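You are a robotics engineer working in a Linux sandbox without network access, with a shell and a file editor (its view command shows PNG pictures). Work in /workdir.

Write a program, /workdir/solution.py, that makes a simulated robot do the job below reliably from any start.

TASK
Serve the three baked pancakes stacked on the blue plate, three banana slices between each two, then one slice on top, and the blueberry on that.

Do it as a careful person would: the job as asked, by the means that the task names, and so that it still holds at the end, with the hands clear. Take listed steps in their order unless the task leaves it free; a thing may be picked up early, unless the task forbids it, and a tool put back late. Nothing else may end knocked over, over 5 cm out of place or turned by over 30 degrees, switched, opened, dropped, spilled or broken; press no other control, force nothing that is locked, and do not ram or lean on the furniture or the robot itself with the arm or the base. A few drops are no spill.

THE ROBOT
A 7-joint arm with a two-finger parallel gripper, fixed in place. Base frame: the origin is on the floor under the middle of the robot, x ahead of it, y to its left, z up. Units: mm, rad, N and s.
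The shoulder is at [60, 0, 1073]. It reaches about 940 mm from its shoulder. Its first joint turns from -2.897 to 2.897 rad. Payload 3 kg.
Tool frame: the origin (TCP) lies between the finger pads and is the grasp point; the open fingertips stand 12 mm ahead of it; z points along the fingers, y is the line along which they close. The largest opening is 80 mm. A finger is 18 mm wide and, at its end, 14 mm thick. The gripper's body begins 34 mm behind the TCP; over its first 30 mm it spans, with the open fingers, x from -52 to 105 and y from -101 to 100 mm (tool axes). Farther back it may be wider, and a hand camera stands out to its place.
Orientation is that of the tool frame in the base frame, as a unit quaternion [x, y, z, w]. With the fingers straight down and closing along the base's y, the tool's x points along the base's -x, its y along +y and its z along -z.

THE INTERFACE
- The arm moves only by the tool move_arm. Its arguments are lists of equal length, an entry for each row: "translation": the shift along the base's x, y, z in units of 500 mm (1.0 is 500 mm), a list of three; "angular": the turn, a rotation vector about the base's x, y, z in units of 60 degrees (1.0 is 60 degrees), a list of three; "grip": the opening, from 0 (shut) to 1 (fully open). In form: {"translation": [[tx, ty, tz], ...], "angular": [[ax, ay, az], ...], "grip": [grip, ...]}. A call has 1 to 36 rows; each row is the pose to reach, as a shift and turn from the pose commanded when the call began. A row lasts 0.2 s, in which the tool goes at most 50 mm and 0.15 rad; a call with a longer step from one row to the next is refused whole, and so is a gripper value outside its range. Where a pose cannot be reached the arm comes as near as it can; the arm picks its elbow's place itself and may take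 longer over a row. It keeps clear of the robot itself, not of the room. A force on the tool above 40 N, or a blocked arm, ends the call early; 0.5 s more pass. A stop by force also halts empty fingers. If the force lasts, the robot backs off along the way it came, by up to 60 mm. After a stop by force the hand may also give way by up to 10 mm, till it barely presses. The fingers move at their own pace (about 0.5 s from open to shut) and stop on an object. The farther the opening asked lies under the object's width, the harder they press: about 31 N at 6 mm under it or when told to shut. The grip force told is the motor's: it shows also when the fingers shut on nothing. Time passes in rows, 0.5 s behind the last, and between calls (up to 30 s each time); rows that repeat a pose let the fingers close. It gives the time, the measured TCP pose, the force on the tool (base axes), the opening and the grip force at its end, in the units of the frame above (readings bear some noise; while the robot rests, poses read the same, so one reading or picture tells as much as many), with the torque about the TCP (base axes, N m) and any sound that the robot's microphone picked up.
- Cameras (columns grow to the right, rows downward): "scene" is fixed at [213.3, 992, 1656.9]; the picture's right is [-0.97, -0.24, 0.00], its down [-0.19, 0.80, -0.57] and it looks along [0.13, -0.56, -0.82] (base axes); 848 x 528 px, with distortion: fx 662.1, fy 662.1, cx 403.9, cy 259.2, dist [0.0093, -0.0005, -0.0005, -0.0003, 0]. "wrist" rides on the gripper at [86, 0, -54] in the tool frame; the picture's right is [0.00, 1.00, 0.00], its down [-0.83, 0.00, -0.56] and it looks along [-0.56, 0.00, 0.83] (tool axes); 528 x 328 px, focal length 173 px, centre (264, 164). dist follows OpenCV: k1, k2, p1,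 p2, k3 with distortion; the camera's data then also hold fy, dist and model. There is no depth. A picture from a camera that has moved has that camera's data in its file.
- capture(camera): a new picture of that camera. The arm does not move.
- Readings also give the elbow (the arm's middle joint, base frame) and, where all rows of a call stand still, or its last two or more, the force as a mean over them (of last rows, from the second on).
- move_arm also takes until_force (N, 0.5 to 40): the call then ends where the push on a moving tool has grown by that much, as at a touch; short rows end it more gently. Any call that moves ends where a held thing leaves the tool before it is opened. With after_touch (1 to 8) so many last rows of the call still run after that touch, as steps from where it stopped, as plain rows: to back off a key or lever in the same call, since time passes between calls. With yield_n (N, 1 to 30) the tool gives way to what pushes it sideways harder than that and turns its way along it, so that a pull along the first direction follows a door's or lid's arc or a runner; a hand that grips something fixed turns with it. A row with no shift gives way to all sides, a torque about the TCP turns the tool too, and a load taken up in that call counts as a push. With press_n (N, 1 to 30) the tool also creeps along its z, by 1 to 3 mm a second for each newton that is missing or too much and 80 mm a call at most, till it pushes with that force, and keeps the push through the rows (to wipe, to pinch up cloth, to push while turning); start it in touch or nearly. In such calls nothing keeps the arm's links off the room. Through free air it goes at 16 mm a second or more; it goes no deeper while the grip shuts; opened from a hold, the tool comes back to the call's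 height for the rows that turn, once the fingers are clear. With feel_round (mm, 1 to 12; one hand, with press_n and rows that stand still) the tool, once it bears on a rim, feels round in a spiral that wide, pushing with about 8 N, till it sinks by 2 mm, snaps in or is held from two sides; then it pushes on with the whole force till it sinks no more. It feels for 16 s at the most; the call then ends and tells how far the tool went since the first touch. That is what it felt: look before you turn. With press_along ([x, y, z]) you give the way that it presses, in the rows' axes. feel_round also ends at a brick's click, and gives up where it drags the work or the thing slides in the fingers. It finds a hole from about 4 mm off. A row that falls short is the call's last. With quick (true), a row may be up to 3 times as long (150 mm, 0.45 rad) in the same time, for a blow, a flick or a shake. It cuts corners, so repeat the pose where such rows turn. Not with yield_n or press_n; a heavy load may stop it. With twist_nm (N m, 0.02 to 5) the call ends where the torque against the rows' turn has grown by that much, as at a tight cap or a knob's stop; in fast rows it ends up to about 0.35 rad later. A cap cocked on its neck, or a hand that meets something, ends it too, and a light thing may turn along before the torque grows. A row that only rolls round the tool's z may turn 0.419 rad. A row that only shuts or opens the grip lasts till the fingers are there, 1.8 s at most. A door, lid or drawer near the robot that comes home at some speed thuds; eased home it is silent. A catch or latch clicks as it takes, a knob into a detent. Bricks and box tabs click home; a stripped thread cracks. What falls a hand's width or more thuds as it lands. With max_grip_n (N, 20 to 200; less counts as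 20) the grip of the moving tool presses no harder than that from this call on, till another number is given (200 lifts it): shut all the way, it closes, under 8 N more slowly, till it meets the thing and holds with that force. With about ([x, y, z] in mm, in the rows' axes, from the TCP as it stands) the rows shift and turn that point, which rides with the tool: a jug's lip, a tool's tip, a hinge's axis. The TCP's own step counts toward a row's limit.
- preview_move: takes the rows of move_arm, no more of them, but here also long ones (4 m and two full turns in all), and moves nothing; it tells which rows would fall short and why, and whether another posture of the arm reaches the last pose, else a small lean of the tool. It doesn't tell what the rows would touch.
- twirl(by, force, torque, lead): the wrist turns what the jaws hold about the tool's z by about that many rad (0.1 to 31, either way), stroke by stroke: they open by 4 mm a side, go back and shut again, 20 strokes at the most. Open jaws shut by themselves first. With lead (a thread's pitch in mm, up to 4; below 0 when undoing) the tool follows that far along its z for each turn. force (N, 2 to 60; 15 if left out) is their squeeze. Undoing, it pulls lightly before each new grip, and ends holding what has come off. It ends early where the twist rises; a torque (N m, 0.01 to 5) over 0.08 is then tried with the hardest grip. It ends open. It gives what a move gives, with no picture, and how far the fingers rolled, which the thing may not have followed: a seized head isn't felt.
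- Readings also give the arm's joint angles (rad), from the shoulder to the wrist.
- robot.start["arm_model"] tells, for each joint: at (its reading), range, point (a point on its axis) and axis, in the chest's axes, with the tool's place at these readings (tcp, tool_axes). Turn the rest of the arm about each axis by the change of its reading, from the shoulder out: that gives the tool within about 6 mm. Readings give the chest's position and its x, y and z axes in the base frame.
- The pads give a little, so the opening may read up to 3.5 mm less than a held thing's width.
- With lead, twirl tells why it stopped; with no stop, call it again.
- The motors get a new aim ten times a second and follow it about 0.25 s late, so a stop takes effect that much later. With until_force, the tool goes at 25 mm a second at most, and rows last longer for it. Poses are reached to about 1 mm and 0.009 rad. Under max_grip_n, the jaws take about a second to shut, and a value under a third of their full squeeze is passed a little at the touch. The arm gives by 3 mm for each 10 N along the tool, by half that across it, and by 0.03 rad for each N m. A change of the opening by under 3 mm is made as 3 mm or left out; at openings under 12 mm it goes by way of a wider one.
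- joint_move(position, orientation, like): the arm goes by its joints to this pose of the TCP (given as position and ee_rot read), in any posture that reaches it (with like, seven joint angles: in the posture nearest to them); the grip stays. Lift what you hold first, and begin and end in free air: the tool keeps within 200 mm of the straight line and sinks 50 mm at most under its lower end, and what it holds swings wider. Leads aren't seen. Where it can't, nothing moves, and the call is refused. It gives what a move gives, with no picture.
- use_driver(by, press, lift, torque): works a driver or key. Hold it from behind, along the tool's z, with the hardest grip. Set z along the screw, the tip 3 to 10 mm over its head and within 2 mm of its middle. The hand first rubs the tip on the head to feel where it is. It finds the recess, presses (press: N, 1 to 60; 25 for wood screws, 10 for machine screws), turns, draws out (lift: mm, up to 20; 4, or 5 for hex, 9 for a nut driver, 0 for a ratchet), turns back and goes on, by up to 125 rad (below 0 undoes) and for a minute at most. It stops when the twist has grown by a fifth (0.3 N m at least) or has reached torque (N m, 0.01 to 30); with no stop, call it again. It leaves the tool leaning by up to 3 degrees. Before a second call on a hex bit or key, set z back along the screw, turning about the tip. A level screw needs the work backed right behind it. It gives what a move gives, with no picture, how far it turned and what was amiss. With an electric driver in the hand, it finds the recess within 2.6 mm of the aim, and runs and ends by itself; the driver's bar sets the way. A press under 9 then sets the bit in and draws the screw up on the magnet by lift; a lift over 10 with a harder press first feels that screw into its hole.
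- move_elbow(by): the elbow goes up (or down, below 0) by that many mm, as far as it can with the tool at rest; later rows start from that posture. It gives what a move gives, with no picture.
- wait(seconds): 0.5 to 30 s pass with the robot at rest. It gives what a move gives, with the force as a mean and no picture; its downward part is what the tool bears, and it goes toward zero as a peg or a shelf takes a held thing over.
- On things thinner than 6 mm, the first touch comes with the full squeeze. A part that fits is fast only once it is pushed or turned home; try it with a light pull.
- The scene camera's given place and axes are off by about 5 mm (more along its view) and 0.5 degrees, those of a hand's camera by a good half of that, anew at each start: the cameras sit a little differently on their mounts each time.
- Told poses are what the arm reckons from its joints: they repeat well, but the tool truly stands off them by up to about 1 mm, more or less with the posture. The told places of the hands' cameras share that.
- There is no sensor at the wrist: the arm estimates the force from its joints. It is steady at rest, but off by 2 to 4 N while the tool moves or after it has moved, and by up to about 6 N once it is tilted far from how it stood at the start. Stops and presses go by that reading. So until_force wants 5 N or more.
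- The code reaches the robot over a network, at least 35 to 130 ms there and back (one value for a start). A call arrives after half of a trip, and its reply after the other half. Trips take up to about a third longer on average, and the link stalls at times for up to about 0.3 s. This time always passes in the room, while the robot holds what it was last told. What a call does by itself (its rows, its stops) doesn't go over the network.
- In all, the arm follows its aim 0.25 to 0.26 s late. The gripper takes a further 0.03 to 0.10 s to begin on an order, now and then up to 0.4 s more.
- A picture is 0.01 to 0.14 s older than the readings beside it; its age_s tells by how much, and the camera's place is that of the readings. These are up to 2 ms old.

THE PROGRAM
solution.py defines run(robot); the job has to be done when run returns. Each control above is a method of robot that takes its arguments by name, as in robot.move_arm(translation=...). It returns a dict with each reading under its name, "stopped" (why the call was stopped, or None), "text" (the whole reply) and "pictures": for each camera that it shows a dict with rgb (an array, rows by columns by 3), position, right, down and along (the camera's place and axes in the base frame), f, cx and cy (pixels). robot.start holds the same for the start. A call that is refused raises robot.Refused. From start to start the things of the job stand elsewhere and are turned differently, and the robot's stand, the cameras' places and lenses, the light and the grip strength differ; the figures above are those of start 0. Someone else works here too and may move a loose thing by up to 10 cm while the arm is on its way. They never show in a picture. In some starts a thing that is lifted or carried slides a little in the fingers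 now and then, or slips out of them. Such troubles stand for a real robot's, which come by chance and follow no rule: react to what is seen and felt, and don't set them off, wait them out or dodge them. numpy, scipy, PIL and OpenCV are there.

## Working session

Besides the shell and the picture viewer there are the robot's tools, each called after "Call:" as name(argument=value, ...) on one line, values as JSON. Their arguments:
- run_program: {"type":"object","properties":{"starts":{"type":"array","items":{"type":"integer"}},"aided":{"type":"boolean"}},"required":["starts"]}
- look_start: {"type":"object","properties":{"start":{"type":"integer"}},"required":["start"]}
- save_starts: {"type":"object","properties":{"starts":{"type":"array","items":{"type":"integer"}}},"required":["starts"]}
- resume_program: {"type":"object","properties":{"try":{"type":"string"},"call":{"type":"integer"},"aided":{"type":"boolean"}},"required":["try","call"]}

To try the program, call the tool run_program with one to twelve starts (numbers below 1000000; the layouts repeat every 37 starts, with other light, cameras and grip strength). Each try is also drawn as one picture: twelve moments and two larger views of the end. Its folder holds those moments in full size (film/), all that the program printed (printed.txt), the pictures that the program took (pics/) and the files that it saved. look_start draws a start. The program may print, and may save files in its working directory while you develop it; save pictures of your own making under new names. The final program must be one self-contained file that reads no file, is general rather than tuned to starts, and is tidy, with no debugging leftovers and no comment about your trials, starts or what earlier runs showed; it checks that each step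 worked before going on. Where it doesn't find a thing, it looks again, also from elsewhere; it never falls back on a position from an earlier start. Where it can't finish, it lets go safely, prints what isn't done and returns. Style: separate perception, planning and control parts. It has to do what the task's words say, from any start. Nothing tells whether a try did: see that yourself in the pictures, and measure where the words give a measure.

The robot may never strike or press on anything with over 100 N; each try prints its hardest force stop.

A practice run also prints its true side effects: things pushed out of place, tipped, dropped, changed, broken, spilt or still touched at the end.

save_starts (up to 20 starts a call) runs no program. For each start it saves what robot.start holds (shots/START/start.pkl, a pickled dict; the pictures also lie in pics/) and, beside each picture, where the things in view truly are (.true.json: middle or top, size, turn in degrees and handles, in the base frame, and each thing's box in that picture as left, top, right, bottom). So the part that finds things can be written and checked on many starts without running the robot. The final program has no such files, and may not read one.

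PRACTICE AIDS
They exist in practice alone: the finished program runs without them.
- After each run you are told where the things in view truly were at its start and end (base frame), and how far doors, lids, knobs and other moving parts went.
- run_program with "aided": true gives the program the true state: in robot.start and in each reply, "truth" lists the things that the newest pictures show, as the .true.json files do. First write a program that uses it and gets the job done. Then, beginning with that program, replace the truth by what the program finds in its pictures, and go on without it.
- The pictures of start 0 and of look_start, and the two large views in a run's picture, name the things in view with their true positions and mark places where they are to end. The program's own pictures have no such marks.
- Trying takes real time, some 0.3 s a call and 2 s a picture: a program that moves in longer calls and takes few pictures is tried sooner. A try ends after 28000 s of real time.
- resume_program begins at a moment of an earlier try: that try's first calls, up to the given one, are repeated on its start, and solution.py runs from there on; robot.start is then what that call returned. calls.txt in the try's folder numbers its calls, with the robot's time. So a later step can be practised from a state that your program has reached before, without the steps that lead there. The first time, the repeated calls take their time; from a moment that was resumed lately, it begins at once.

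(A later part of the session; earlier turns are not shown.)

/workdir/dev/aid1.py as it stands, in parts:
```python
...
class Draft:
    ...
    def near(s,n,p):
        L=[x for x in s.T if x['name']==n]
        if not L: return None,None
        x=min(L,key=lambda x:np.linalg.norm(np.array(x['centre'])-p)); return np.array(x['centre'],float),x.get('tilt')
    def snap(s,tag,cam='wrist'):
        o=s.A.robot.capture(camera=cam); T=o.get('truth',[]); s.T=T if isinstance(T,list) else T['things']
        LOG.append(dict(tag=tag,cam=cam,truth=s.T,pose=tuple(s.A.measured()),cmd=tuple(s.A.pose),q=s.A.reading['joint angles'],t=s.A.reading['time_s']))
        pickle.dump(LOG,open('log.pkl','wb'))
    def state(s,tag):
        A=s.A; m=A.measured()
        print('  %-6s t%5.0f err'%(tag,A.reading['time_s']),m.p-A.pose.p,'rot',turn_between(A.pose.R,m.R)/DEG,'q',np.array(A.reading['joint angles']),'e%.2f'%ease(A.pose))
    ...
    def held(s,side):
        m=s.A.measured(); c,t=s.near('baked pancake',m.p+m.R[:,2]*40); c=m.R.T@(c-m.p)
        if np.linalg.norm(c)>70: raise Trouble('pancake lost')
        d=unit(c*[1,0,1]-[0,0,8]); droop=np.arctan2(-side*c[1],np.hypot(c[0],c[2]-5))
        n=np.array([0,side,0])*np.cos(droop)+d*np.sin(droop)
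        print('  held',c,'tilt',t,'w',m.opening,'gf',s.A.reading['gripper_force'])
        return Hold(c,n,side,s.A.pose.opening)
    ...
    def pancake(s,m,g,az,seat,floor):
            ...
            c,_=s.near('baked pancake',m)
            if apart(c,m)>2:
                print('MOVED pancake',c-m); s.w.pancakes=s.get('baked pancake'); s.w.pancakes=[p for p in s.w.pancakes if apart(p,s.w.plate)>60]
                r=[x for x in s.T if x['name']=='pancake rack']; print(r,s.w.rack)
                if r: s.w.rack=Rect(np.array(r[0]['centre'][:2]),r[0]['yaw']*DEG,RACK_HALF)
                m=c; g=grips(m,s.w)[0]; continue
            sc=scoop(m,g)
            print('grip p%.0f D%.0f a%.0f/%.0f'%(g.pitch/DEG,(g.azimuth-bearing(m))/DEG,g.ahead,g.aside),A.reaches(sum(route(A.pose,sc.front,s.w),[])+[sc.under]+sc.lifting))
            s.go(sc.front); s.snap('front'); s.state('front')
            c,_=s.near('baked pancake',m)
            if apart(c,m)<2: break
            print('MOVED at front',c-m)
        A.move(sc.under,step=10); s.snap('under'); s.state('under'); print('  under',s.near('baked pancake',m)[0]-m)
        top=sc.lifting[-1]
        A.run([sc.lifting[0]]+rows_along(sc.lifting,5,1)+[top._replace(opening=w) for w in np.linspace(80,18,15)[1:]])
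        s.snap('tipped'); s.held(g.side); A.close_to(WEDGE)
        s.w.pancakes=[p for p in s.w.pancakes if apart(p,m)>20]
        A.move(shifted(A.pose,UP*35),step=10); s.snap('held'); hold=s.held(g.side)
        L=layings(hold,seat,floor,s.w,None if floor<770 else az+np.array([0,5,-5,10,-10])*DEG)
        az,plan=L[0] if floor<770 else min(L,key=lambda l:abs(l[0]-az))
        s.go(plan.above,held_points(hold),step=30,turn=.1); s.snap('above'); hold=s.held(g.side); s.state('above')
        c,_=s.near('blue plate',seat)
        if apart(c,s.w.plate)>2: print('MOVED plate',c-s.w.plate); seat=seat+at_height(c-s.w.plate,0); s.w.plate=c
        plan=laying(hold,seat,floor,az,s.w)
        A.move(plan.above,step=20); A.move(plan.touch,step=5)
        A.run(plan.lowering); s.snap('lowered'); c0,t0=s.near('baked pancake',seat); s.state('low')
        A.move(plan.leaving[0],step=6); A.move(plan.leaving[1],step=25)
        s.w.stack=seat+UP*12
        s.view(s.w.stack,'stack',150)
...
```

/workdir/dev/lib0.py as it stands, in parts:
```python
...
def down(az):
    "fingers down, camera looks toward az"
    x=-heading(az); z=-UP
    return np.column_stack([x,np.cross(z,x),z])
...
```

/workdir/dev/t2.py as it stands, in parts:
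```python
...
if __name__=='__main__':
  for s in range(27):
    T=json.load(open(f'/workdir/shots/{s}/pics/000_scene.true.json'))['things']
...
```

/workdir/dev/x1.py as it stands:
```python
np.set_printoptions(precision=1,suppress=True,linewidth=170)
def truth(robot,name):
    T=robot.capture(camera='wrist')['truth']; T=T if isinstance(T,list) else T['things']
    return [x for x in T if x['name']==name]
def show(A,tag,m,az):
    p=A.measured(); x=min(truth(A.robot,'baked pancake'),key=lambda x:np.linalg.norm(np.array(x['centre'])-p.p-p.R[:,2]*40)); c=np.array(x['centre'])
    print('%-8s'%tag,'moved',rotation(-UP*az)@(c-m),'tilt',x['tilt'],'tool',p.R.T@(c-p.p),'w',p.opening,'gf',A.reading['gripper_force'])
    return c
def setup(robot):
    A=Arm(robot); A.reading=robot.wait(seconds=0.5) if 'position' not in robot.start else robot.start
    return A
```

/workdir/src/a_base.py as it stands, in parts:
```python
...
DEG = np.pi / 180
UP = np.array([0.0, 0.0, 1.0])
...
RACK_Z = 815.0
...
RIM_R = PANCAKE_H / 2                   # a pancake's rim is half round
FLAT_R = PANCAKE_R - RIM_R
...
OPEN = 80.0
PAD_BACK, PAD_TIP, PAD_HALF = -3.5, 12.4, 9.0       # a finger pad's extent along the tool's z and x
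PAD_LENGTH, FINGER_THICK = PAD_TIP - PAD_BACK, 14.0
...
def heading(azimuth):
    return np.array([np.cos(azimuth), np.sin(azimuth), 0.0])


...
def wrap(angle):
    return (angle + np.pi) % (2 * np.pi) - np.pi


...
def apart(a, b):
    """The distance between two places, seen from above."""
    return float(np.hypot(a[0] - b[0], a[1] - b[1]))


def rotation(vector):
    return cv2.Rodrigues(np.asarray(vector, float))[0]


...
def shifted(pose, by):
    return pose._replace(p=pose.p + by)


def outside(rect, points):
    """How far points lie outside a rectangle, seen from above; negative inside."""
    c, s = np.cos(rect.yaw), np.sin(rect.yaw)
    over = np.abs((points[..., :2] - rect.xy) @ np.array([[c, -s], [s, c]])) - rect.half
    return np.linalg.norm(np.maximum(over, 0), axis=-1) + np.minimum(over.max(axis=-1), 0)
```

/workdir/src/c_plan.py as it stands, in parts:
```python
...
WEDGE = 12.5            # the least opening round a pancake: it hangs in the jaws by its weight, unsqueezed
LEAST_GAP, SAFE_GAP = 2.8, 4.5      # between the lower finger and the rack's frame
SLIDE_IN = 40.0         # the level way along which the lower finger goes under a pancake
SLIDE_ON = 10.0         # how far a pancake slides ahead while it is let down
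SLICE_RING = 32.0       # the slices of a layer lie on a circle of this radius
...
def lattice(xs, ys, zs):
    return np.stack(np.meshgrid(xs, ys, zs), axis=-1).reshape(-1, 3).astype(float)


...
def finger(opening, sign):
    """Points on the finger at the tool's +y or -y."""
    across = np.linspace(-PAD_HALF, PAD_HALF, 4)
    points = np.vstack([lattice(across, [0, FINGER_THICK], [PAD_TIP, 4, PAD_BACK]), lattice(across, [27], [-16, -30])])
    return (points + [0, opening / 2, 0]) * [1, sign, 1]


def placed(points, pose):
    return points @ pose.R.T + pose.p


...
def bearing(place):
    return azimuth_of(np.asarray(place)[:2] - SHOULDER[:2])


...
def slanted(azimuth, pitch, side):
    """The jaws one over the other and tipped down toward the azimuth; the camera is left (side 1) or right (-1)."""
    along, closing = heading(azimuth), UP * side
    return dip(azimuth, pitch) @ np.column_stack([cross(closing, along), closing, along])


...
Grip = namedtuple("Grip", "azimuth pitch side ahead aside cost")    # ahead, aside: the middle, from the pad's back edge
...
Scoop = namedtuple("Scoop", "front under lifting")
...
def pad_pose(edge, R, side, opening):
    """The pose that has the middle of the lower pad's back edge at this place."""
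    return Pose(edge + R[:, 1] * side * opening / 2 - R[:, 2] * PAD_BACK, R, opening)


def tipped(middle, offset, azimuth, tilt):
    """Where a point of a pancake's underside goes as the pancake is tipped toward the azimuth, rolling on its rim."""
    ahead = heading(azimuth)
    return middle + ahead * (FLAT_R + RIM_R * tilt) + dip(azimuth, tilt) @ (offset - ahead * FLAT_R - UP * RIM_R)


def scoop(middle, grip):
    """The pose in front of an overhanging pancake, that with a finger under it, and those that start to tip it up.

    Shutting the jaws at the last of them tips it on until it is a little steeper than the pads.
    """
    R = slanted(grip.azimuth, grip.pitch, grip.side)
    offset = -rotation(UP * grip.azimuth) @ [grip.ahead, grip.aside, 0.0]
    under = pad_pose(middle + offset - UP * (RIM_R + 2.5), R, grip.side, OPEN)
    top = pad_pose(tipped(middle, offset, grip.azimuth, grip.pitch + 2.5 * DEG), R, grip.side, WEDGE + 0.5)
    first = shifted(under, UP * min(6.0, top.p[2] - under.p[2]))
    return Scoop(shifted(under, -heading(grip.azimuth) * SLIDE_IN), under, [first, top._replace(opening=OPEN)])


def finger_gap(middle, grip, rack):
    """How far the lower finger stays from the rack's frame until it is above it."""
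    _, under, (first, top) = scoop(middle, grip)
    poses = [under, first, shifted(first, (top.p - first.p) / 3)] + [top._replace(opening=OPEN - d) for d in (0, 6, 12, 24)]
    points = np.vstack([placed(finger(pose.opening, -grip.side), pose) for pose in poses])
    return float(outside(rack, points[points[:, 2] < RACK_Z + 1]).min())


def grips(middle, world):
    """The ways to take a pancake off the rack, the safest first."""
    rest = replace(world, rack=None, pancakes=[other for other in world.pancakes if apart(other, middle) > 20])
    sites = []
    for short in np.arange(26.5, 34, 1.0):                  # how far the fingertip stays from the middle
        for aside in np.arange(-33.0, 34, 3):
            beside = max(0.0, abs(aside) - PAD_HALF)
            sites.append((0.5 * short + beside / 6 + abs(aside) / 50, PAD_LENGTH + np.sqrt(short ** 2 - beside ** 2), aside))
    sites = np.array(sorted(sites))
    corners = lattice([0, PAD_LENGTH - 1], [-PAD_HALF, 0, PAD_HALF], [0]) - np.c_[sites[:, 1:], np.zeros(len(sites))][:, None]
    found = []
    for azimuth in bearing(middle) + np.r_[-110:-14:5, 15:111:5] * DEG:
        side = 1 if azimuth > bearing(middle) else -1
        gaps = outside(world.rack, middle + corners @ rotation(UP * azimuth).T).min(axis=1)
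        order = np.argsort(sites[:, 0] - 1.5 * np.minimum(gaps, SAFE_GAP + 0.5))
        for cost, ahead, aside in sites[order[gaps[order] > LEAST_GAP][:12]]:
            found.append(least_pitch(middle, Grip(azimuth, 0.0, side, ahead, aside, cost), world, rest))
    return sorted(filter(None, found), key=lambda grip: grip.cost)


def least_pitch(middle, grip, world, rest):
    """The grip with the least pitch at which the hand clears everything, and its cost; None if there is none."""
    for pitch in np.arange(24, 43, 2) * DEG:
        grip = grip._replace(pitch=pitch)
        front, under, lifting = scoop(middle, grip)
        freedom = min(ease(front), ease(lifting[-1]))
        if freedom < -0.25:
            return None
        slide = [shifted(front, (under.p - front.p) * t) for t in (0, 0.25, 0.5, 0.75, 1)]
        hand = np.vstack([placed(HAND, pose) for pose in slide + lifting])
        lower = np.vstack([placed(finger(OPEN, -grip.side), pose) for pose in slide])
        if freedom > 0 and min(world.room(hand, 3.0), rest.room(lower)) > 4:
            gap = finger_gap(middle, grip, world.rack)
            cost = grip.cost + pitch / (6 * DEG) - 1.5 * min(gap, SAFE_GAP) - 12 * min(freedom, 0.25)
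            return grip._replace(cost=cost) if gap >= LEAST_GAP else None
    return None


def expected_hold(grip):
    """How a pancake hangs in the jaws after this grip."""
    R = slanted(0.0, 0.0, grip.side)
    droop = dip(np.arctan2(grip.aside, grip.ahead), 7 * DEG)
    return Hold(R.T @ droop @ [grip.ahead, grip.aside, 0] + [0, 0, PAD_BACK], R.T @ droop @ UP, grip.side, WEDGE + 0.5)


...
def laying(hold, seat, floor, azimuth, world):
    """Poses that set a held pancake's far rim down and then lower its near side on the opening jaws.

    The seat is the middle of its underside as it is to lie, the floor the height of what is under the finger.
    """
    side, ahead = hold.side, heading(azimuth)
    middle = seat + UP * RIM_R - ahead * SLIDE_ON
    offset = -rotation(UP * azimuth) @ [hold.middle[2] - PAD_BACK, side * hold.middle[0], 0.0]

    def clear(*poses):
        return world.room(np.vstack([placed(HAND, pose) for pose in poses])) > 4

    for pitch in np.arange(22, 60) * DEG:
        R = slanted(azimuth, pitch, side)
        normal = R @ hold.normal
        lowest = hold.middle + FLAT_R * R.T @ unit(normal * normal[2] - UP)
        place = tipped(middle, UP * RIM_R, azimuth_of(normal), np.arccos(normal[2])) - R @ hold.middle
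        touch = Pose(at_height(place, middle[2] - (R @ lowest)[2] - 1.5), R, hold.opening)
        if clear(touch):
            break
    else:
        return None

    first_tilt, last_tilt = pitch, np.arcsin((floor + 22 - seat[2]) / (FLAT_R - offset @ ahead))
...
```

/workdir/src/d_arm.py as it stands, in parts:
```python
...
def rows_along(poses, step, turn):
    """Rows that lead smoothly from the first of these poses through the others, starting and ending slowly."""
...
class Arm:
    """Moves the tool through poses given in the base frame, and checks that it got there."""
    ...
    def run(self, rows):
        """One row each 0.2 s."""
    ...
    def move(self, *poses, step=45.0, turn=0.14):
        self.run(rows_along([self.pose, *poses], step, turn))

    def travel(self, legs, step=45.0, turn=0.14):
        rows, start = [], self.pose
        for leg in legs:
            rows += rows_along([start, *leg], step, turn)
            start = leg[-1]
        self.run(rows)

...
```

```bash
cd /workdir && python3 - <<'EOF'
s=open('src/c_plan.py').read()
a=s.index('def scoop('); b=s.index('def grips(')
s=s[:a]+'''def scoop(middle, grip):
    """The pose in front of an overhanging pancake, that with a finger under it, and those that start to tip it up.

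    The finger follows the pancake's arc and rather gets ahead of it, so that the round rim never comes onto the pad.
    Shutting the jaws at the last pose tips the pancake on until it is a little steeper than the pads.
    """
    R, ahead = slanted(grip.azimuth, grip.pitch, grip.side), heading(grip.azimuth)
    offset = -rotation(UP * grip.azimuth) @ [grip.ahead, grip.aside, 0.0]
    under = pad_pose(middle + offset - UP * (RIM_R + 2.5), R, grip.side, OPEN)
    rise = tipped(middle, offset, grip.azimuth, grip.pitch + 3 * DEG)[2] - (middle[2] - RIM_R)
    last = np.arcsin(max(2.0, rise - (OPEN - WEDGE) / 2 * np.cos(grip.pitch)) / (FLAT_R + grip.ahead))
    lifting = [pad_pose(tipped(middle, offset, grip.azimuth, tilt) + ahead * max(0.0, tilt / DEG - 13) / 4, R, grip.side, OPEN)
               for tilt in np.linspace(0, last, int(np.ceil(last / (3 * DEG))) + 1)]
    return Scoop(shifted(under, -ahead * SLIDE_IN), under, lifting)


def finger_gap(middle, grip, rack):
    """How far the lower finger stays from the rack's frame until it is above it."""
    _, under, lifting = scoop(middle, grip)
    poses = [under, *lifting] + [lifting[-1]._replace(opening=OPEN - shut) for shut in (6, 12, 24)]
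    points = np.vstack([placed(finger(pose.opening, -grip.side), pose) for pose in poses])
    return float(outside(rack, points[points[:, 2] < RACK_Z + 1]).min())


'''+s[b:]
s=s.replace("for pose in slide + lifting])","for pose in slide + lifting[-1:]])")
open('src/c_plan.py','w').write(s)
s=open('dev/aid1.py').read()
s=s.replace("A.run([sc.lifting[0]]+rows_along(sc.lifting,5,1)+[","A.run(sc.lifting+[top]+[")
open('dev/aid1.py','w').write(s)
EOF
python3 dev/t2.py | head -12; cat src/a_base.py src/c_plan.py src/d_arm.py dev/aid1.py > solution.py
```

```text
 0 p24 D-45 a43/ +9 g5.0 e0.32 c 8.2 | p24 D-45 a44/ +9 g4.9 e0.28 c 8.7 | p38 D+60 a46/ +9 g6.3 e0.66 c12.0 | lay 9 D 80 p42-56 6.7s
 1 p24 D-40 a45/+12 g4.9 e0.30 c 9.7 | p24 D-40 a43/+18 g4.7 e0.27 c10.4 | p24 D+30 a44/+27 g4.6 e0.01 c17.4 | lay 9 D 80 p42-56 4.7s
 2 p24 D-45 a42/ +9 g4.6 e0.30 c 7.7 | p24 D-45 a43/ +9 g5.0 e0.26 c 8.2 | p36 D+55 a45/ +9 g5.8 e0.58 c11.2 | lay 9 D 90 p42-56 6.5s
 3 p24 D-60 a42/ +6 g4.5 e0.57 c 7.6 | p24 D-50 a42/ -3 g4.5 e0.38 c 7.6 | p40 D+55 a45/ -9 g6.4 e0.50 c11.8 | lay 8 D110 p42-56 6.1s
 4 p24 D-40 a42/ +6 g4.5 e0.30 c 7.6 | p24 D-45 a43/ +9 g4.8 e0.33 c 8.2 | p40 D+60 a45/ +0 g6.8 e0.44 c11.7 | lay 9 D 80 p42-56 5.6s
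 5 p24 D-45 a43/ +9 g4.7 e0.28 c 8.2 | p24 D-45 a43/+12 g4.4 e0.25 c 9.0 | p24 D+85 a48/ -3 g5.2 e0.55 c10.6 | lay 9 D 90 p41-56 7.1s
 6 p24 D-45 a42/ +9 g4.3 e0.28 c 7.9 | p24 D-45 a43/ +9 g4.4 e0.25 c 8.3 | p40 D+65 a46/ +0 g7.1 e0.67 c12.2 | lay 9 D100 p42-56 6.9s
 7 p24 D-40 a43/ +6 g4.4 e0.26 c 8.2 | p24 D-45 a45/ +9 g5.1 e0.31 c 9.2 | p26 D+65 a45/ +9 g4.5 e0.24 c 9.7 | lay 9 D 90 p42-56 5.9s
 8 p24 D-45 a42/ +9 g4.5 e0.30 c 7.7 | p24 D-45 a43/ +9 g4.9 e0.26 c 8.2 | p34 D+75 a46/ -9 g5.8 e0.91 c11.3 | lay 9 D 80 p42-56 6.3s
 9 p24 D-40 a42/ +0 g4.8 e0.45 c 7.5 | p24 D-40 a42/ +9 g4.7 e0.29 c 7.7 | p40 D+35 a49/ +9 g6.4 e0.15 c15.0 | lay 9 D 80 p41-56 4.8s
10 p24 D-40 a42/ +9 g4.5 e0.37 c 7.7 | p24 D-40 a43/ +6 g4.6 e0.27 c 8.1 | p40 D+40 a47/ +9 g6.6 e0.25 c12.9 | lay 7 D 60 p42-56 4.5s
11 p24 D-40 a45/ +9 g4.9 e0.23 c 9.4 | p24 D-45 a43/+18 g4.7 e0.30 c10.4 | p24 D+55 a48/+12 g4.7 e0.33 c11.2 | lay 9 D110 p41-56 4.7s
```

Call:
run_program(starts=[0], aided=true)

```text
start 0: the program ran to its end; ended at 42 s after 28 calls; force stops 0; side effects: none; picture: runs/025_start0/film.png
truly, at the start (base frame, mm): baked pancake middle [189.0, 703.0, 821.0], turned -43.0 degrees; baked pancake middle [268.0, 629.0, 821.0], turned 27.0 degrees; baked pancake middle [358.0, 715.0, 821.0], turned 97.0 degrees; banana slice middle [630.0, 414.0, 779.0], turned -71.0 degrees; banana slice middle [652.0, 351.0, 779.0], turned -40.0 degrees; banana slice middle [673.0, 289.0, 779.0], turned -9.0 degrees; banana slice middle [697.0, 436.0, 779.0], turned 22.0 degrees; banana slice middle [718.0, 374.0, 779.0], turned 53.0 degrees; banana slice middle [739.0, 311.0, 779.0], turned 84.0 degrees; banana slice middle [793.0, 364.0, 779.0], turned 115.0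 degrees; blueberry middle [771.0, 429.0, 778.0], turned -71.0 degrees; blue plate middle [491.0, 566.0, 770.0], turned -28.0 degrees; pancake rack middle [279.0, 720.0, 787.0], turned -43.0 degrees
truly, at the end (base frame, mm): baked pancake middle [189.0, 703.0, 821.0], turned -43.0 degrees; baked pancake middle [268.0, 629.0, 821.0], turned 27.0 degrees; baked pancake middle [348.0, 731.0, 821.0], turned 101.0 degrees; banana slice middle [673.0, 289.0, 779.0], turned -9.0 degrees; banana slice middle [697.0, 436.0, 779.0], turned 22.0 degrees; banana slice middle [718.0, 374.0, 779.0], turned 53.0 degrees; banana slice middle [739.0, 311.0, 779.0], turned 84.0 degrees; banana slice middle [793.0, 364.0, 779.0], turned 115.0 degrees; blueberry middle [771.0, 429.0, 778.0], turned -71.0 degrees; blue plate middle [491.0, 566.0, 770.0], turned -28.0 degrees; pancake rack middle [279.0, 720.0, 787.0], turned -43.0 degrees
grip p38 D60 a46/9 True
  front  t   31 err [0.1 0.7 0.5] rot [-0.  -0.2 -0.1] q [ 0.5  1.   0.6  1.5  0.6  0.7 -0.3] e0.68
  under  t   33 err [ 0.5  0.  -0.3] rot [-0.1 -0.2 -0.1] q [ 0.6  1.   0.6  1.4  0.6  0.6 -0.2] e0.65
  under [0. 0. 0.]
  held [ 9.8 -2.8 50.2] tilt 37 w 18.6 gf 0.3
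TROUBLE pancake lost time_s: 41.8
position: [370.8, 713.2, 915.7]
ee_rot: [-0.287, 0.853, 0.413, -0.138]
force: [-0.8, 4.0, 0.5]
wrist_torque: [-0.14, -0.17, 0.09]
gripper_width: 12.4
gripper_force: 0.1
joint angles: [0.562, 0.918, 0.653, 1.457, 0.588, 0.677, -0.155]
elbow: [279.0, 197.0, 1213.1]
joints allow a turn about the tool's z of: [2.443, -4.189]
chest position: [0.1, 0.0, 1072.8]
chest axes: [[1.0, 0.0, 0.0], [0.0, 1.0, 0.0], [0.0, 0.0, 1.0]]
```

```bash
cd /workdir; cat runs/025*/printed.txt | head -30
```

```text
grip p38 D60 a46/9 True
  front  t   31 err [0.1 0.7 0.5] rot [-0.  -0.2 -0.1] q [ 0.5  1.   0.6  1.5  0.6  0.7 -0.3] e0.68
  under  t   33 err [ 0.5  0.  -0.3] rot [-0.1 -0.2 -0.1] q [ 0.6  1.   0.6  1.4  0.6  0.6 -0.2] e0.65
  under [0. 0. 0.]
  held [ 9.8 -2.8 50.2] tilt 37 w 18.6 gf 0.3
TROUBLE pancake lost time_s: 41.8
position: [370.8, 713.2, 915.7]
ee_rot: [-0.287, 0.853, 0.413, -0.138]
force: [-0.8, 4.0, 0.5]
wrist_torque: [-0.14, -0.17, 0.09]
gripper_width: 12.4
gripper_force: 0.1
joint angles: [0.562, 0.918, 0.653, 1.457, 0.588, 0.677, -0.155]
elbow: [279.0, 197.0, 1213.1]
joints allow a turn about the tool's z of: [2.443, -4.189]
chest position: [0.1, 0.0, 1072.8]
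chest axes: [[1.0, 0.0, 0.0], [0.0, 1.0, 0.0], [0.0, 0.0, 1.0]]
```

```bash
cd /workdir && cat > dev/x2.py <<'EOF'
def run(robot):
    A=Arm(robot); m=np.array([358,715,821.]); g=Grip(bearing(m)+68*DEG,38*DEG,1,42.,0.,0); sc=scoop(m,g); az=g.azimuth; h=heading(az)
    A.move(sc.front); A.move(sc.under,step=10); show(A,'under',m,az)
    A.move(shifted(A.pose,UP*5.5),step=3); show(A,'lift',m,az)
    for k in range(3): A.move(shifted(A.pose,-h*3),step=2); show(A,'back3',m,az)
    A.move(shifted(A.pose,h*5),step=2); show(A,'fwd5',m,az)
    A.move(shifted(A.pose,UP*7),step=2); show(A,'up7',m,az)
    for k in range(2): A.move(shifted(A.pose,-h*3),step=2); show(A,'back3',m,az)
    A.move(shifted(A.pose,h*4),step=2); show(A,'fwd4',m,az)
    A.move(shifted(A.pose,UP*20),step=3); show(A,'up20',m,az)
    for k in range(2): A.move(shifted(A.pose,h*4),step=2); show(A,'fwd4',m,az)
    for k in range(3): A.move(shifted(A.pose,-h*3),step=2); show(A,'back3',m,az)
EOF
cat src/a_base.py src/c_plan.py src/d_arm.py dev/x1.py dev/x2.py > solution.py
```

```text
(no output)
```

Call:
resume_program(try="022_start0", call=18, aided=true)

```text
start 0: the program ran to its end; ended at 55 s after 33 calls; force stops 0; side effects: baked is still touched; picture: runs/026_start0/film.png
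truly, at the start (base frame, mm): baked pancake middle [189.0, 703.0, 821.0], turned -43.0 degrees; baked pancake middle [268.0, 629.0, 821.0], turned 27.0 degrees; baked pancake middle [358.0, 715.0, 821.0], turned 97.0 degrees; banana slice middle [630.0, 414.0, 779.0], turned -71.0 degrees; banana slice middle [652.0, 351.0, 779.0], turned -40.0 degrees; banana slice middle [673.0, 289.0, 779.0], turned -9.0 degrees; banana slice middle [697.0, 436.0, 779.0], turned 22.0 degrees; banana slice middle [718.0, 374.0, 779.0], turned 53.0 degrees; banana slice middle [739.0, 311.0, 779.0], turned 84.0 degrees; banana slice middle [793.0, 364.0, 779.0], turned 115.0 degrees; blueberry middle [771.0, 429.0, 778.0], turned -71.0 degrees; blue plate middle [491.0, 566.0, 770.0], turned -28.0 degrees; pancake rack middle [279.0, 720.0, 787.0], turned -43.0 degrees
truly, at the end (base frame, mm): baked pancake middle [189.0, 703.0, 821.0], turned -43.0 degrees; baked pancake middle [268.0, 629.0, 821.0], turned 27.0 degrees; baked pancake middle [355.0, 718.0, 832.0], turned 95.0 degrees; banana slice middle [673.0, 289.0, 779.0], turned -9.0 degrees; banana slice middle [697.0, 436.0, 779.0], turned 22.0 degrees; banana slice middle [718.0, 374.0, 779.0], turned 53.0 degrees; banana slice middle [739.0, 311.0, 779.0], turned 84.0 degrees; banana slice middle [793.0, 364.0, 779.0], turned 115.0 degrees; blueberry middle [771.0, 429.0, 778.0], turned -71.0 degrees; blue plate middle [491.0, 566.0, 770.0], turned -28.0 degrees; pancake rack middle [279.0, 720.0, 787.0], turned -43.0 degrees
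under    moved [0. 0. 0.] tilt 0 tool [ 0.3 -6.9 24. ] w 79.9 gf 0.1
lift     moved [0. 0. 2.] tilt 3 tool [-0.3 -9.9 26.4] w 79.9 gf 0.0
back3    moved [-2.8  0.   2. ] tilt 2 tool [-0.1 -9.8 26.2] w 79.9 gf 0.1
back3    moved [-5.7  0.   2. ] tilt 3 tool [ -0.2 -10.5  26.6] w 79.9 gf 0.0
back3    moved [-7.8  0.8  2. ] tilt 3 tool [ 0.4 -9.5 27.1] w 79.9 gf 0.0
fwd5     moved [-3.5  0.7  2. ] tilt 3 tool [ 0.3 -9.5 26.9] w 79.9 gf 0.0
up7      moved [-2.8  0.   5. ] tilt 7 tool [ -0.7 -12.5  29.1] w 79.9 gf 0.1
back3    moved [-5.7  0.   5. ] tilt 7 tool [ -0.7 -12.2  29. ] w 79.9 gf 0.1
back3    moved [-8.5  0.1  5. ] tilt 7 tool [ -0.2 -12.1  29.6] w 79.9 gf 0.1
fwd4     moved [-4.9  0.7  6. ] tilt 7 tool [  0.  -12.1  28.9] w 79.9 gf 0.1
up20     moved [-4.2  0.  15. ] tilt 19 tool [ -0.2 -19.6  36.6] w 79.9 gf 0.1
fwd4     moved [ 1.4 -0.  15. ] tilt 19 tool [ -0.7 -19.3  37.1] w 79.9 gf 0.0
fwd4     moved [ 4.2 -0.  14. ] tilt 19 tool [ -0.5 -19.8  37.4] w 79.9 gf 0.0
back3    moved [ 4.2 -0.  14. ] tilt 18 tool [ -0.5 -18.4  39.6] w 79.9 gf 0.0
back3    moved [ 4.2 -0.  13. ] tilt 16 tool [ -0.8 -17.3  42.2] w 79.9 gf 0.1
back3    moved [ 4.2 -0.  11. ] tilt 15 tool [ -0.4 -16.6  45.9] w 79.9 gf 0.0
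```

```bash
cd /workdir && python3 - <<'EOF'
s=open('src/c_plan.py').read()
a=s.index('def grips('); b=s.index('def least_pitch')
s=s[:a]+'''def depth_of(grip):
    """How far from the pancake's middle the pad's back edge bears on it."""
    return np.hypot(grip.ahead, max(0.0, abs(grip.aside) - PAD_HALF))


def grips(middle, world, azimuths=None):
    """The ways to get a finger under a pancake on the rack, the safest first."""
    rest = replace(world, rack=None, pancakes=[other for other in world.pancakes if apart(other, middle) > 20])
    sites = []
    for depth in np.arange(DEEP, 44.6, 1.0):
        for aside in np.arange(-36.0, 37, 3):
            beside = max(0.0, abs(aside) - PAD_HALF)
            sites.append((0.7 * depth + beside / 5 + abs(aside) / 20, np.sqrt(depth ** 2 - beside ** 2), aside))
    sites = np.array(sorted(sites))
    corners = lattice([0, PAD_LENGTH - 2], [-PAD_HALF, 0, PAD_HALF], [0]) - np.c_[sites[:, 1:], np.zeros(len(sites))][:, None]
    found = []
    for azimuth in bearing(middle) + np.r_[-110:-14:5, 15:111:5] * DEG if azimuths is None else azimuths:
        side = 1 if wrap(azimuth - bearing(middle)) > 0 else -1
        gaps = outside(world.rack, middle + corners @ rotation(UP * azimuth).T).min(axis=1)
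        order = np.argsort(sites[:, 0] - 1.5 * np.minimum(gaps, SAFE_GAP + 0.5))
        for cost, ahead, aside in sites[order[gaps[order] > LEAST_GAP - 1][:14]]:
            found.append(least_pitch(middle, Grip(azimuth, 0.0, side, ahead, aside, cost), world, rest))
    return sorted(filter(None, found), key=lambda grip: grip.cost)


'''+s[b:]
s=s.replace('''def expected_hold(''','''def drawing(middle, grip, rack):
    """Poses that raise a pancake's near side a little, draw it farther over the rack's edge and let it down."""
    under, back = scoop(middle, grip).under, -heading(grip.azimuth)
    way = max([length for length in range(1, 15) if outside(rack, middle + back * length) < -14], default=0)
    return [shifted(under, UP * 6), shifted(under, UP * 6 + back * way), shifted(under, back * way)]


def expected_hold(''')
s=s.replace("SLIDE_IN = 40.0 ","DEEP = 38.5             # a good hold has the pad's back edge this near to the pancake's middle\nSLIDE_IN = 40.0 ")
s=s.replace("LEAST_GAP, SAFE_GAP = 2.8, 4.5 ","LEAST_GAP, SAFE_GAP = 2.5, 4.5 ")
open('src/c_plan.py','w').write(s)
s=open('dev/aid1.py').read()
s=s.replace('''        top=sc.lifting[-1]
''','''        for k in range(3):
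            if depth_of(g)<DEEP+1.5: break
            A.travel([[p] for p in drawing(m,g,s.w.rack)],step=4); s.snap('drawn'); c,_=s.near('baked pancake',m)
            s.w.pancakes=[c if apart(p,m)<20 else p for p in s.w.pancakes]; d=rotation(-UP*g.azimuth)@(c-m); m=c
            g=grips(m,s.w,[g.azimuth])[0]; sc=scoop(m,g); A.move(sc.under,step=6)
            print('  drawn',d,'p%.0f a%.0f/%.0f gap %.1f'%(g.pitch/DEG,g.ahead,g.aside,finger_gap(m,g,s.w.rack)))
        top=sc.lifting[-1]
''')
s=s.replace("; s.state('front')","").replace("; s.state('above')","").replace("; print('  under',s.near('baked pancake',m)[0]-m)","")
s=s.replace("s.snap('tipped'); s.held(g.side); ","s.snap('tipped'); ")
open('dev/aid1.py','w').write(s)
EOF
python3 dev/t2.py ; cat src/a_base.py src/c_plan.py src/d_arm.py dev/aid1.py > solution.py
```

```text
 0 p24 D-45 a42/ +9 g4.2 e0.32 c24.9 | p24 D-45 a44/ +9 g4.0 e0.27 c25.8 | p40 D+70 a44/ +0 g4.2 e0.80 c27.8 | lay 9 D 90 p43-56 11.6s
 1 p24 D-40 a42/+18 g4.6 e0.28 c26.7 | p24 D-50 a32/+30 g4.4 e0.45 c27.1 | none                             8.2s
 2 p24 D-45 a42/ +9 g4.7 e0.30 c24.4 | p24 D-45 a42/ +9 g4.1 e0.26 c25.1 | p38 D+65 a44/ +0 g4.4 e0.71 c27.1 | lay 9 D 90 p43-56 11.1s
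 3 p24 D-60 a42/ +0 g4.5 e0.58 c24.0 | p24 D-50 a42/ +0 g4.5 e0.37 c24.0 | p40 D+50 a44/ +0 g4.6 e0.45 c27.4 | lay 9 D110 p43-56 10.4s
 4 p24 D-40 a42/ +0 g4.5 e0.31 c24.0 | p24 D-40 a42/ +9 g4.4 e0.21 c25.1 | p40 D+60 a44/ +0 g4.9 e0.43 c27.4 | lay 9 D 80 p43-56 9.9s
 5 p24 D-45 a44/ +9 g4.8 e0.28 c25.1 | p24 D-45 a43/+12 g4.5 e0.25 c25.9 | p40 D+70 a44/ +6 g4.4 e0.77 c27.8 | lay 9 D100 p43-56 12.7s
 6 p24 D-45 a42/ +9 g4.4 e0.28 c24.5 | p24 D-45 a44/ +9 g4.5 e0.25 c25.2 | p40 D+65 a44/ +0 g4.3 e0.67 c27.7 | lay 9 D100 p43-56 11.6s
 7 p24 D-40 a44/ +6 g4.5 e0.26 c25.0 | p24 D-45 a43/+12 g4.3 e0.31 c26.1 | p26 D+65 a44/ +9 g3.6 e0.24 c27.8 | lay 9 D 90 p42-56 9.1s
 8 p24 D-45 a42/ +9 g4.6 e0.30 c24.4 | p24 D-45 a42/ +9 g4.0 e0.26 c25.1 | p38 D+65 a44/ +0 g4.9 e0.71 c27.7 | lay 9 D 80 p42-56 10.4s
 9 p24 D-40 a42/ +0 g4.8 e0.45 c24.0 | p24 D-40 a42/ +6 g4.4 e0.30 c24.4 | p40 D+35 a44/+15 g4.5 e0.07 c32.2 | lay 9 D 80 p43-56 8.1s
10 p24 D-35 a42/ -6 g4.5 e0.31 c24.3 | p24 D-40 a42/ +9 g4.2 e0.27 c24.9 | p40 D+35 a43/+15 g4.4 e0.24 c29.5 | lay 7 D 60 p43-56 7.7s
11 p24 D-40 a42/+15 g4.4 e0.21 c26.6 | p24 D-45 a38/+24 g4.5 e0.29 c26.8 | p24 D+50 a41/+24 g4.2 e0.31 c29.3 | lay 9 D110 p43-56 8.8s
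12 p24 D-60 a32/+30 g4.2 e0.55 c27.3 | p24 D-50 a32/+30 g4.2 e0.33 c27.3 | p30 D+80 a44/ +9 g3.6 e0.31 c28.6 | lay 9 D 80 p42-56 8.5s
13 p24 D-40 a42/ +9 g4.2 e0.26 c24.9 | p24 D-45 a42/+15 g4.4 e0.31 c26.1 | p40 D+60 a44/ +9 g4.7 e0.21 c29.0 | lay 8 D 70 p42-56 10.4s
14 p24 D-40 a42/ +0 g4.6 e0.27 c24.0 | p24 D-45 a44/ +9 g4.9 e0.30 c25.1 | p40 D+60 a44/ +0 g4.4 e0.65 c27.5 | lay 9 D 80 p43-56 10.3s
15 p24 D-40 a42/ +9 g4.6 e0.31 c24.4 | p24 D-45 a44/ +9 g4.5 e0.34 c25.2 | p24 D+55 a44/ +9 g2.8 e0.32 c28.3 | lay 9 D110 p42-56 7.6s
16 p24 D-50 a42/ +0 g4.5 e0.51 c24.0 | p24 D-45 a42/ +0 g4.4 e0.32 c24.2 | p40 D+50 a44/ +0 g4.6 e0.47 c27.4 | lay 9 D 90 p43-56 9.3s
17 p24 D-45 a38/+24 g4.3 e0.25 c27.0 | p24 D-50 a32/+30 g4.3 e0.35 c27.1 | p26 D+65 a44/+18 g4.0 e0.36 c29.2 | lay 8 D 90 p43-56 7.2s
18 p24 D-40 a42/ +0 g4.4 e0.33 c24.2 | p24 D-40 a42/ +9 g4.3 e0.22 c25.0 | p40 D+60 a44/ +0 g4.7 e0.30 c27.4 | lay 9 D 80 p43-56 9.3s
19 p24 D-65 a42/ -6 g4.2 e0.25 c24.8 | p24 D-70 a42/ +0 g4.8 e0.81 c24.0 | p40 D+40 a44/ -9 g4.8 e0.29 c28.5 | lay 9 D 90 p42-56 8.9s
20 p24 D-50 a42/ +6 g4.4 e0.55 c24.4 | p24 D-40 a42/ -6 g4.4 e0.26 c24.4 | p40 D+55 a44/ +0 g4.9 e0.54 c27.4 | lay 9 D 90 p43-56 8.2s
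21 p24 D-45 a42/ +0 g4.4 e0.25 c24.1 | p24 D-45 a42/ +9 g4.4 e0.23 c24.8 | p40 D+60 a44/ +0 g4.8 e0.57 c27.4 | lay 9 D 90 p43-56 9.6s
22 p24 D-65 a42/ +0 g4.6 e0.75 c24.0 | p24 D-60 a42/ +0 g4.7 e0.61 c24.0 | p40 D+40 a44/ +0 g5.1 e0.30 c27.4 | lay 9 D 90 p43-56 9.4s
23 p24 D-55 a42/ +0 g4.5 e0.54 c24.0 | p24 D-50 a42/ +0 g4.4 e0.38 c24.2 | p40 D+50 a44/ +0 g5.1 e0.44 c27.4 | lay 9 D100 p43-56 8.8s
24 p24 D-40 a42/ +0 g4.6 e0.40 c24.0 | p24 D-40 a42/ +9 g4.6 e0.27 c24.4 | p38 D+40 a44/+12 g4.2 e0.24 c29.5 | lay 7 D 70 p42-56 7.0s
25 p24 D-40 a44/ +9 g4.7 e0.19 c25.8 | p24 D-45 a43/+15 g4.7 e0.27 c26.6 | p40 D+75 a44/ +0 g4.6 e0.44 c27.4 | lay 9 D 80 p43-56 10.3s
26 p24 D-40 a42/+15 g4.4 e0.23 c26.4 | p24 D-45 a38/+24 g4.5 e0.30 c26.9 | p34 D+35 a31/+33 g3.9 e0.27 c30.8 | lay 6 D 60 p46-59 7.5s
```

Call:
run_program(starts=[0], aided=true)

```text
start 0: the program ran to its end; ended at 273 s after 218 calls; force stops 0; side effects: none; picture: runs/027_start0/film.png
truly, at the start (base frame, mm): baked pancake middle [189.0, 703.0, 821.0], turned -43.0 degrees; baked pancake middle [268.0, 629.0, 821.0], turned 27.0 degrees; baked pancake middle [358.0, 715.0, 821.0], turned 97.0 degrees; banana slice middle [630.0, 414.0, 779.0], turned -71.0 degrees; banana slice middle [652.0, 351.0, 779.0], turned -40.0 degrees; banana slice middle [673.0, 289.0, 779.0], turned -9.0 degrees; banana slice middle [697.0, 436.0, 779.0], turned 22.0 degrees; banana slice middle [718.0, 374.0, 779.0], turned 53.0 degrees; banana slice middle [739.0, 311.0, 779.0], turned 84.0 degrees; banana slice middle [793.0, 364.0, 779.0], turned 115.0 degrees; blueberry middle [771.0, 429.0, 778.0], turned -71.0 degrees; blue plate middle [491.0, 566.0, 770.0], turned -28.0 degrees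; pancake rack middle [279.0, 720.0, 787.0], turned -43.0 degrees
truly, at the end (base frame, mm): baked pancake middle [493.0, 570.0, 826.0], turned -98.0 degrees; baked pancake middle [491.0, 571.0, 799.0], turned -27.0 degrees; baked pancake middle [485.0, 573.0, 772.0], turned 90.0 degrees; banana slice middle [485.0, 605.0, 786.0], turned -16.0 degrees; banana slice middle [485.0, 603.0, 813.0], turned 78.0 degrees; banana slice middle [492.0, 570.0, 840.0], turned 141.0 degrees; blueberry middle [492.0, 570.0, 854.0], turned -47.0 degrees; blue plate middle [491.0, 566.0, 770.0], turned -28.0 degrees; pancake rack middle [279.0, 720.0, 787.0], turned -43.0 degrees; fruit board middle [718.0, 374.0, 766.0], turned -71.0 degrees
grip p40 D70 a44/0 True
  under  t   34 err [-0.4  0.2  0.3] rot [-0.2 -0.1  0.1] q [ 0.6  1.1  0.6  1.3  0.5  0.8 -0.3] e0.75
  drawn [-12.   -0.2   0. ] p38 a38/-3 gap 10.9
  held [-2.3 -2.4 39.8] tilt 42 w 12.7 gf 0.6
  held [-2.  -2.  38.5] tilt 48 w 12.7 gf 1.4
  low    t   55 err [0.5 0.  0.1] rot [ 0.1 -0.  -0.1] q [ 0.4  0.9  0.4  1.5  0.4  0.8 -0.3] e0.67
LAID D80 pitch 45-56 low [ 8.5  0.3 10. ] 5 end [ 9.2 -0.3  0. ] 0 plate [0. 0. 0.]
banana lean 0 (30.5, 1.3) slips 0 inhand [-0.4 -0.6  7.6] end [0.4 0.3 0.5] 0
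banana lean 0 (30.5, 1.0) slips 0 inhand [0.2 0.2 7.6] end [-0.3  0.   0.5] 0
banana lean 0 (31.1, 1.6) slips 0 inhand [-0.7 -0.   7.8] end [0.4 0.5 0.5] 0
grip p24 D-45 a44/9 True
  under  t  125 err [ 0.   0.  -0.3] rot [-0.1  0.  -0. ] q [ 1.5  0.6 -0.   2.  -1.9  0.9  1. ] e0.26
  drawn [-7.6  0.5  0. ] p24 a38/3 gap 4.4
  held [-5.1  3.9 37.5] tilt 30 w 13.5 gf 1.0
  held [-4.9  3.1 36.6] tilt 39 w 13.5 gf 0.6
  low    t  145 err [0.1 1.3 1. ] rot [0.2 0.  0.2] q [ 1.   0.8  0.1  1.5 -0.8  1.   0.5] e0.68
LAID D-80 pitch 34-56 low [5.4 0.4 6. ] 0 end [5.4 0.4 0. ] 0 plate [0. 0. 0.]
banana lean 0 (30.2, 0.5) slips 0 inhand [-0.3  0.4  7.2] end [-0.6  0.3  0.5] 0
banana lean 0 (30.5, 0.8) slips 0 inhand [ 0.2 -0.6  7.1] end [0.  0.4 0.5] 0
banana lean 0 (30.8, 1.5) slips 0 inhand [0.  0.4 7.6] end [-0.2  0.4  0.5] 0
grip p24 D-45 a42/9 True
  under  t  212 err [-0.4  0.2 -0.1] rot [-0.2  0.  -0.1] q [ 1.4  0.7  0.1  1.9 -1.9  0.9  0.9] e0.30
  drawn [-8.   0.7  0. ] p24 a38/0 gap 6.2
  held [-3.2  3.  38.2] tilt 30 w 13.5 gf 1.0
  held [-3.4  4.1 37.7] tilt 32 w 13.5 gf 0.4
  low    t  232 err [-0.3  0.4 -0.1] rot [-0.2  0.2  0.1] q [ 0.9  0.8  0.2  1.6 -1.   0.9  0.4] e0.57
LAID D-70 pitch 25-56 low [ 3.2 -0.1  6. ] 0 end [ 3.2 -0.1  0. ] 0 plate [0. 0. 0.]
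banana lean 12 (30.8, 0.6) slips 0 inhand [-1.5  0.4  8.4] end [-1.   0.   0.5] 0
bluebe lean 16 (16.5, 2.0) slips 0 inhand [-1.3  0.   9.5] end [0. 0. 0.] 0
```

```bash
cd /workdir; cat runs/027*/printed.txt | head -50
```

```text
grip p40 D70 a44/0 True
  under  t   34 err [-0.4  0.2  0.3] rot [-0.2 -0.1  0.1] q [ 0.6  1.1  0.6  1.3  0.5  0.8 -0.3] e0.75
  drawn [-12.   -0.2   0. ] p38 a38/-3 gap 10.9
  held [-2.3 -2.4 39.8] tilt 42 w 12.7 gf 0.6
  held [-2.  -2.  38.5] tilt 48 w 12.7 gf 1.4
  low    t   55 err [0.5 0.  0.1] rot [ 0.1 -0.  -0.1] q [ 0.4  0.9  0.4  1.5  0.4  0.8 -0.3] e0.67
LAID D80 pitch 45-56 low [ 8.5  0.3 10. ] 5 end [ 9.2 -0.3  0. ] 0 plate [0. 0. 0.]
banana lean 0 (30.5, 1.3) slips 0 inhand [-0.4 -0.6  7.6] end [0.4 0.3 0.5] 0
banana lean 0 (30.5, 1.0) slips 0 inhand [0.2 0.2 7.6] end [-0.3  0.   0.5] 0
banana lean 0 (31.1, 1.6) slips 0 inhand [-0.7 -0.   7.8] end [0.4 0.5 0.5] 0
grip p24 D-45 a44/9 True
  under  t  125 err [ 0.   0.  -0.3] rot [-0.1  0.  -0. ] q [ 1.5  0.6 -0.   2.  -1.9  0.9  1. ] e0.26
  drawn [-7.6  0.5  0. ] p24 a38/3 gap 4.4
  held [-5.1  3.9 37.5] tilt 30 w 13.5 gf 1.0
  held [-4.9  3.1 36.6] tilt 39 w 13.5 gf 0.6
  low    t  145 err [0.1 1.3 1. ] rot [0.2 0.  0.2] q [ 1.   0.8  0.1  1.5 -0.8  1.   0.5] e0.68
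LAID D-80 pitch 34-56 low [5.4 0.4 6. ] 0 end [5.4 0.4 0. ] 0 plate [0. 0. 0.]
banana lean 0 (30.2, 0.5) slips 0 inhand [-0.3  0.4  7.2] end [-0.6  0.3  0.5] 0
banana lean 0 (30.5, 0.8) slips 0 inhand [ 0.2 -0.6  7.1] end [0.  0.4 0.5] 0
banana lean 0 (30.8, 1.5) slips 0 inhand [0.  0.4 7.6] end [-0.2  0.4  0.5] 0
grip p24 D-45 a42/9 True
  under  t  212 err [-0.4  0.2 -0.1] rot [-0.2  0.  -0.1] q [ 1.4  0.7  0.1  1.9 -1.9  0.9  0.9] e0.30
  drawn [-8.   0.7  0. ] p24 a38/0 gap 6.2
  held [-3.2  3.  38.2] tilt 30 w 13.5 gf 1.0
  held [-3.4  4.1 37.7] tilt 32 w 13.5 gf 0.4
  low    t  232 err [-0.3  0.4 -0.1] rot [-0.2  0.2  0.1] q [ 0.9  0.8  0.2  1.6 -1.   0.9  0.4] e0.57
LAID D-70 pitch 25-56 low [ 3.2 -0.1  6. ] 0 end [ 3.2 -0.1  0. ] 0 plate [0. 0. 0.]
banana lean 12 (30.8, 0.6) slips 0 inhand [-1.5  0.4  8.4] end [-1.   0.   0.5] 0
bluebe lean 16 (16.5, 2.0) slips 0 inhand [-1.3  0.   9.5] end [0. 0. 0.] 0
```

View /workdir/runs/027_start0/film.png

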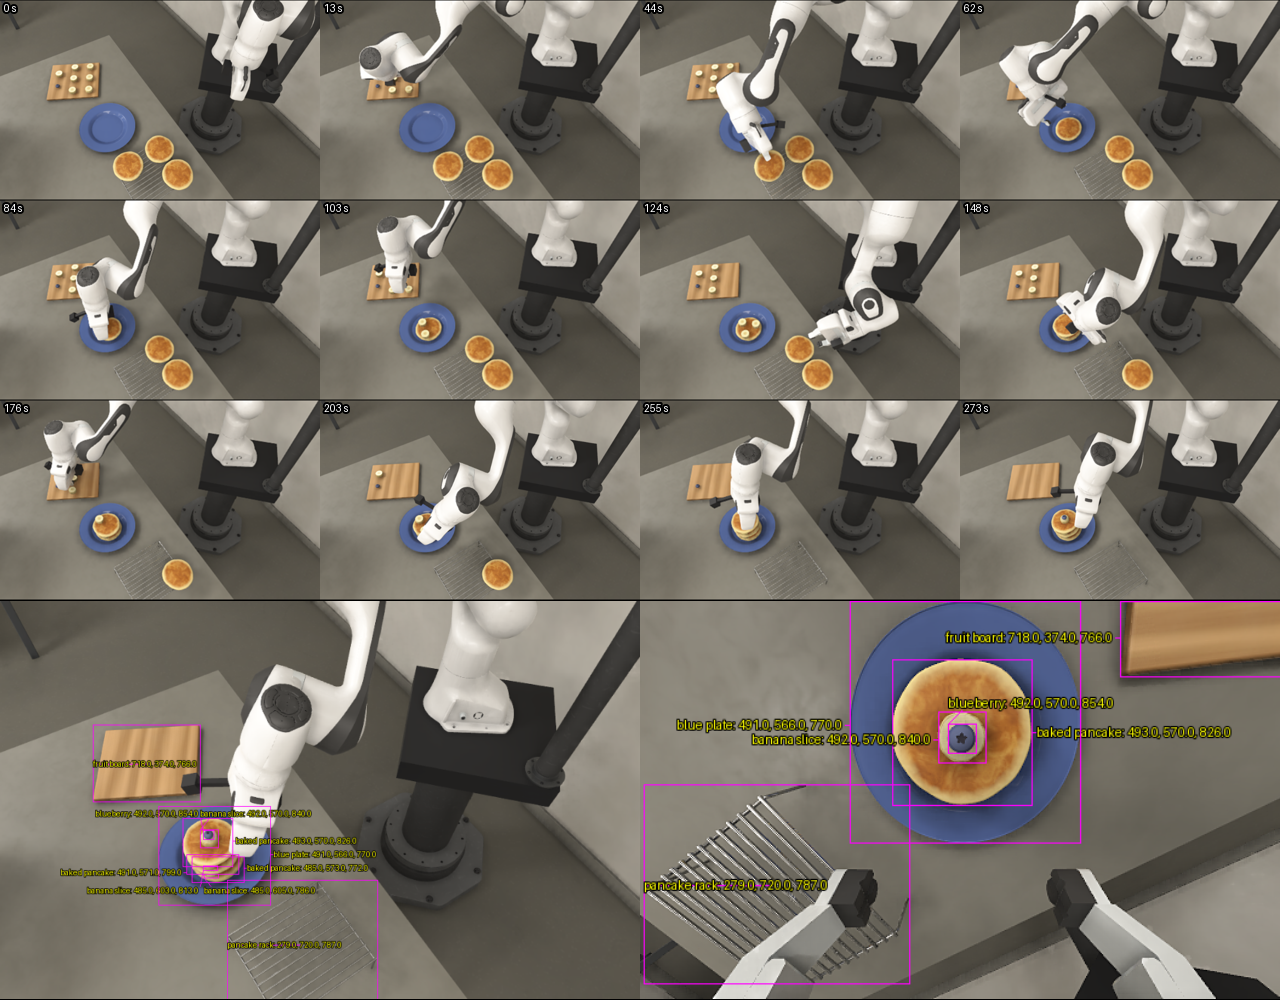

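```bash
cd /workdir
du -sh runs/027*; df -h /workdir | tail -1
```

```text
24M	runs/027_start0
/dev/vda        252G  1.6G   80G   2% /
```

```bash
cd /workdir && python3 - <<'EOF'
s=open('src/c_plan.py').read()
s=s.replace("for pitch in np.arange(24, 43, 2) * DEG:","for pitch in np.arange(21, 44, 2) * DEG:")
s=s.replace("SLIDE_ON = 10.0         # how far a pancake slides ahead while it is let down","SLIDE_ON = (7.0, 15.0)  # a pancake slides ahead while it is let down: this far, and this far for each rad of pitch")
s=s.replace("    middle = seat + UP * RIM_R - ahead * SLIDE_ON\n","")
s=s.replace("""        R = slanted(azimuth, pitch, side)
        normal = R @ hold.normal
""","""        middle = seat + UP * RIM_R - ahead * (SLIDE_ON[0] + SLIDE_ON[1] * pitch)
        R = slanted(azimuth, pitch, side)
        normal = R @ hold.normal
""")
open('src/c_plan.py','w').write(s)
EOF
sed -i 's/for s in range(27)/for s in ([int(a) for a in sys.argv[1:]] or range(27))/' dev/t2.py; python3 dev/t2.py 1 9 11 26 ; cat src/a_base.py src/c_plan.py src/d_arm.py dev/aid1.py > solution.py
```

```text
 1 p21 D-40 a42/+18 g4.5 e0.22 c26.6 | p21 D-60 a30/+33 g4.9 e0.59 c27.1 | none                             8.1s
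 9 p21 D-40 a42/ +0 g4.6 e0.37 c23.5 | p21 D-40 a42/ +9 g4.6 e0.23 c24.1 | p39 D+30 a44/+18 g4.5 e0.12 c32.2 | lay 9 D 80 p41-56 7.8s
11 p21 D-45 a42/+18 g4.6 e0.28 c26.2 | p21 D-45 a41/+21 g4.8 e0.26 c26.9 | p21 D+50 a41/+24 g4.0 e0.32 c29.1 | lay 9 D110 p43-56 8.2s
26 p21 D-45 a42/+18 g4.6 e0.29 c26.2 | p21 D-45 a41/+21 g4.8 e0.27 c26.9 | p35 D+35 a31/+33 g4.1 e0.26 c30.8 | lay 6 D 60 p46-59 8.9s
```

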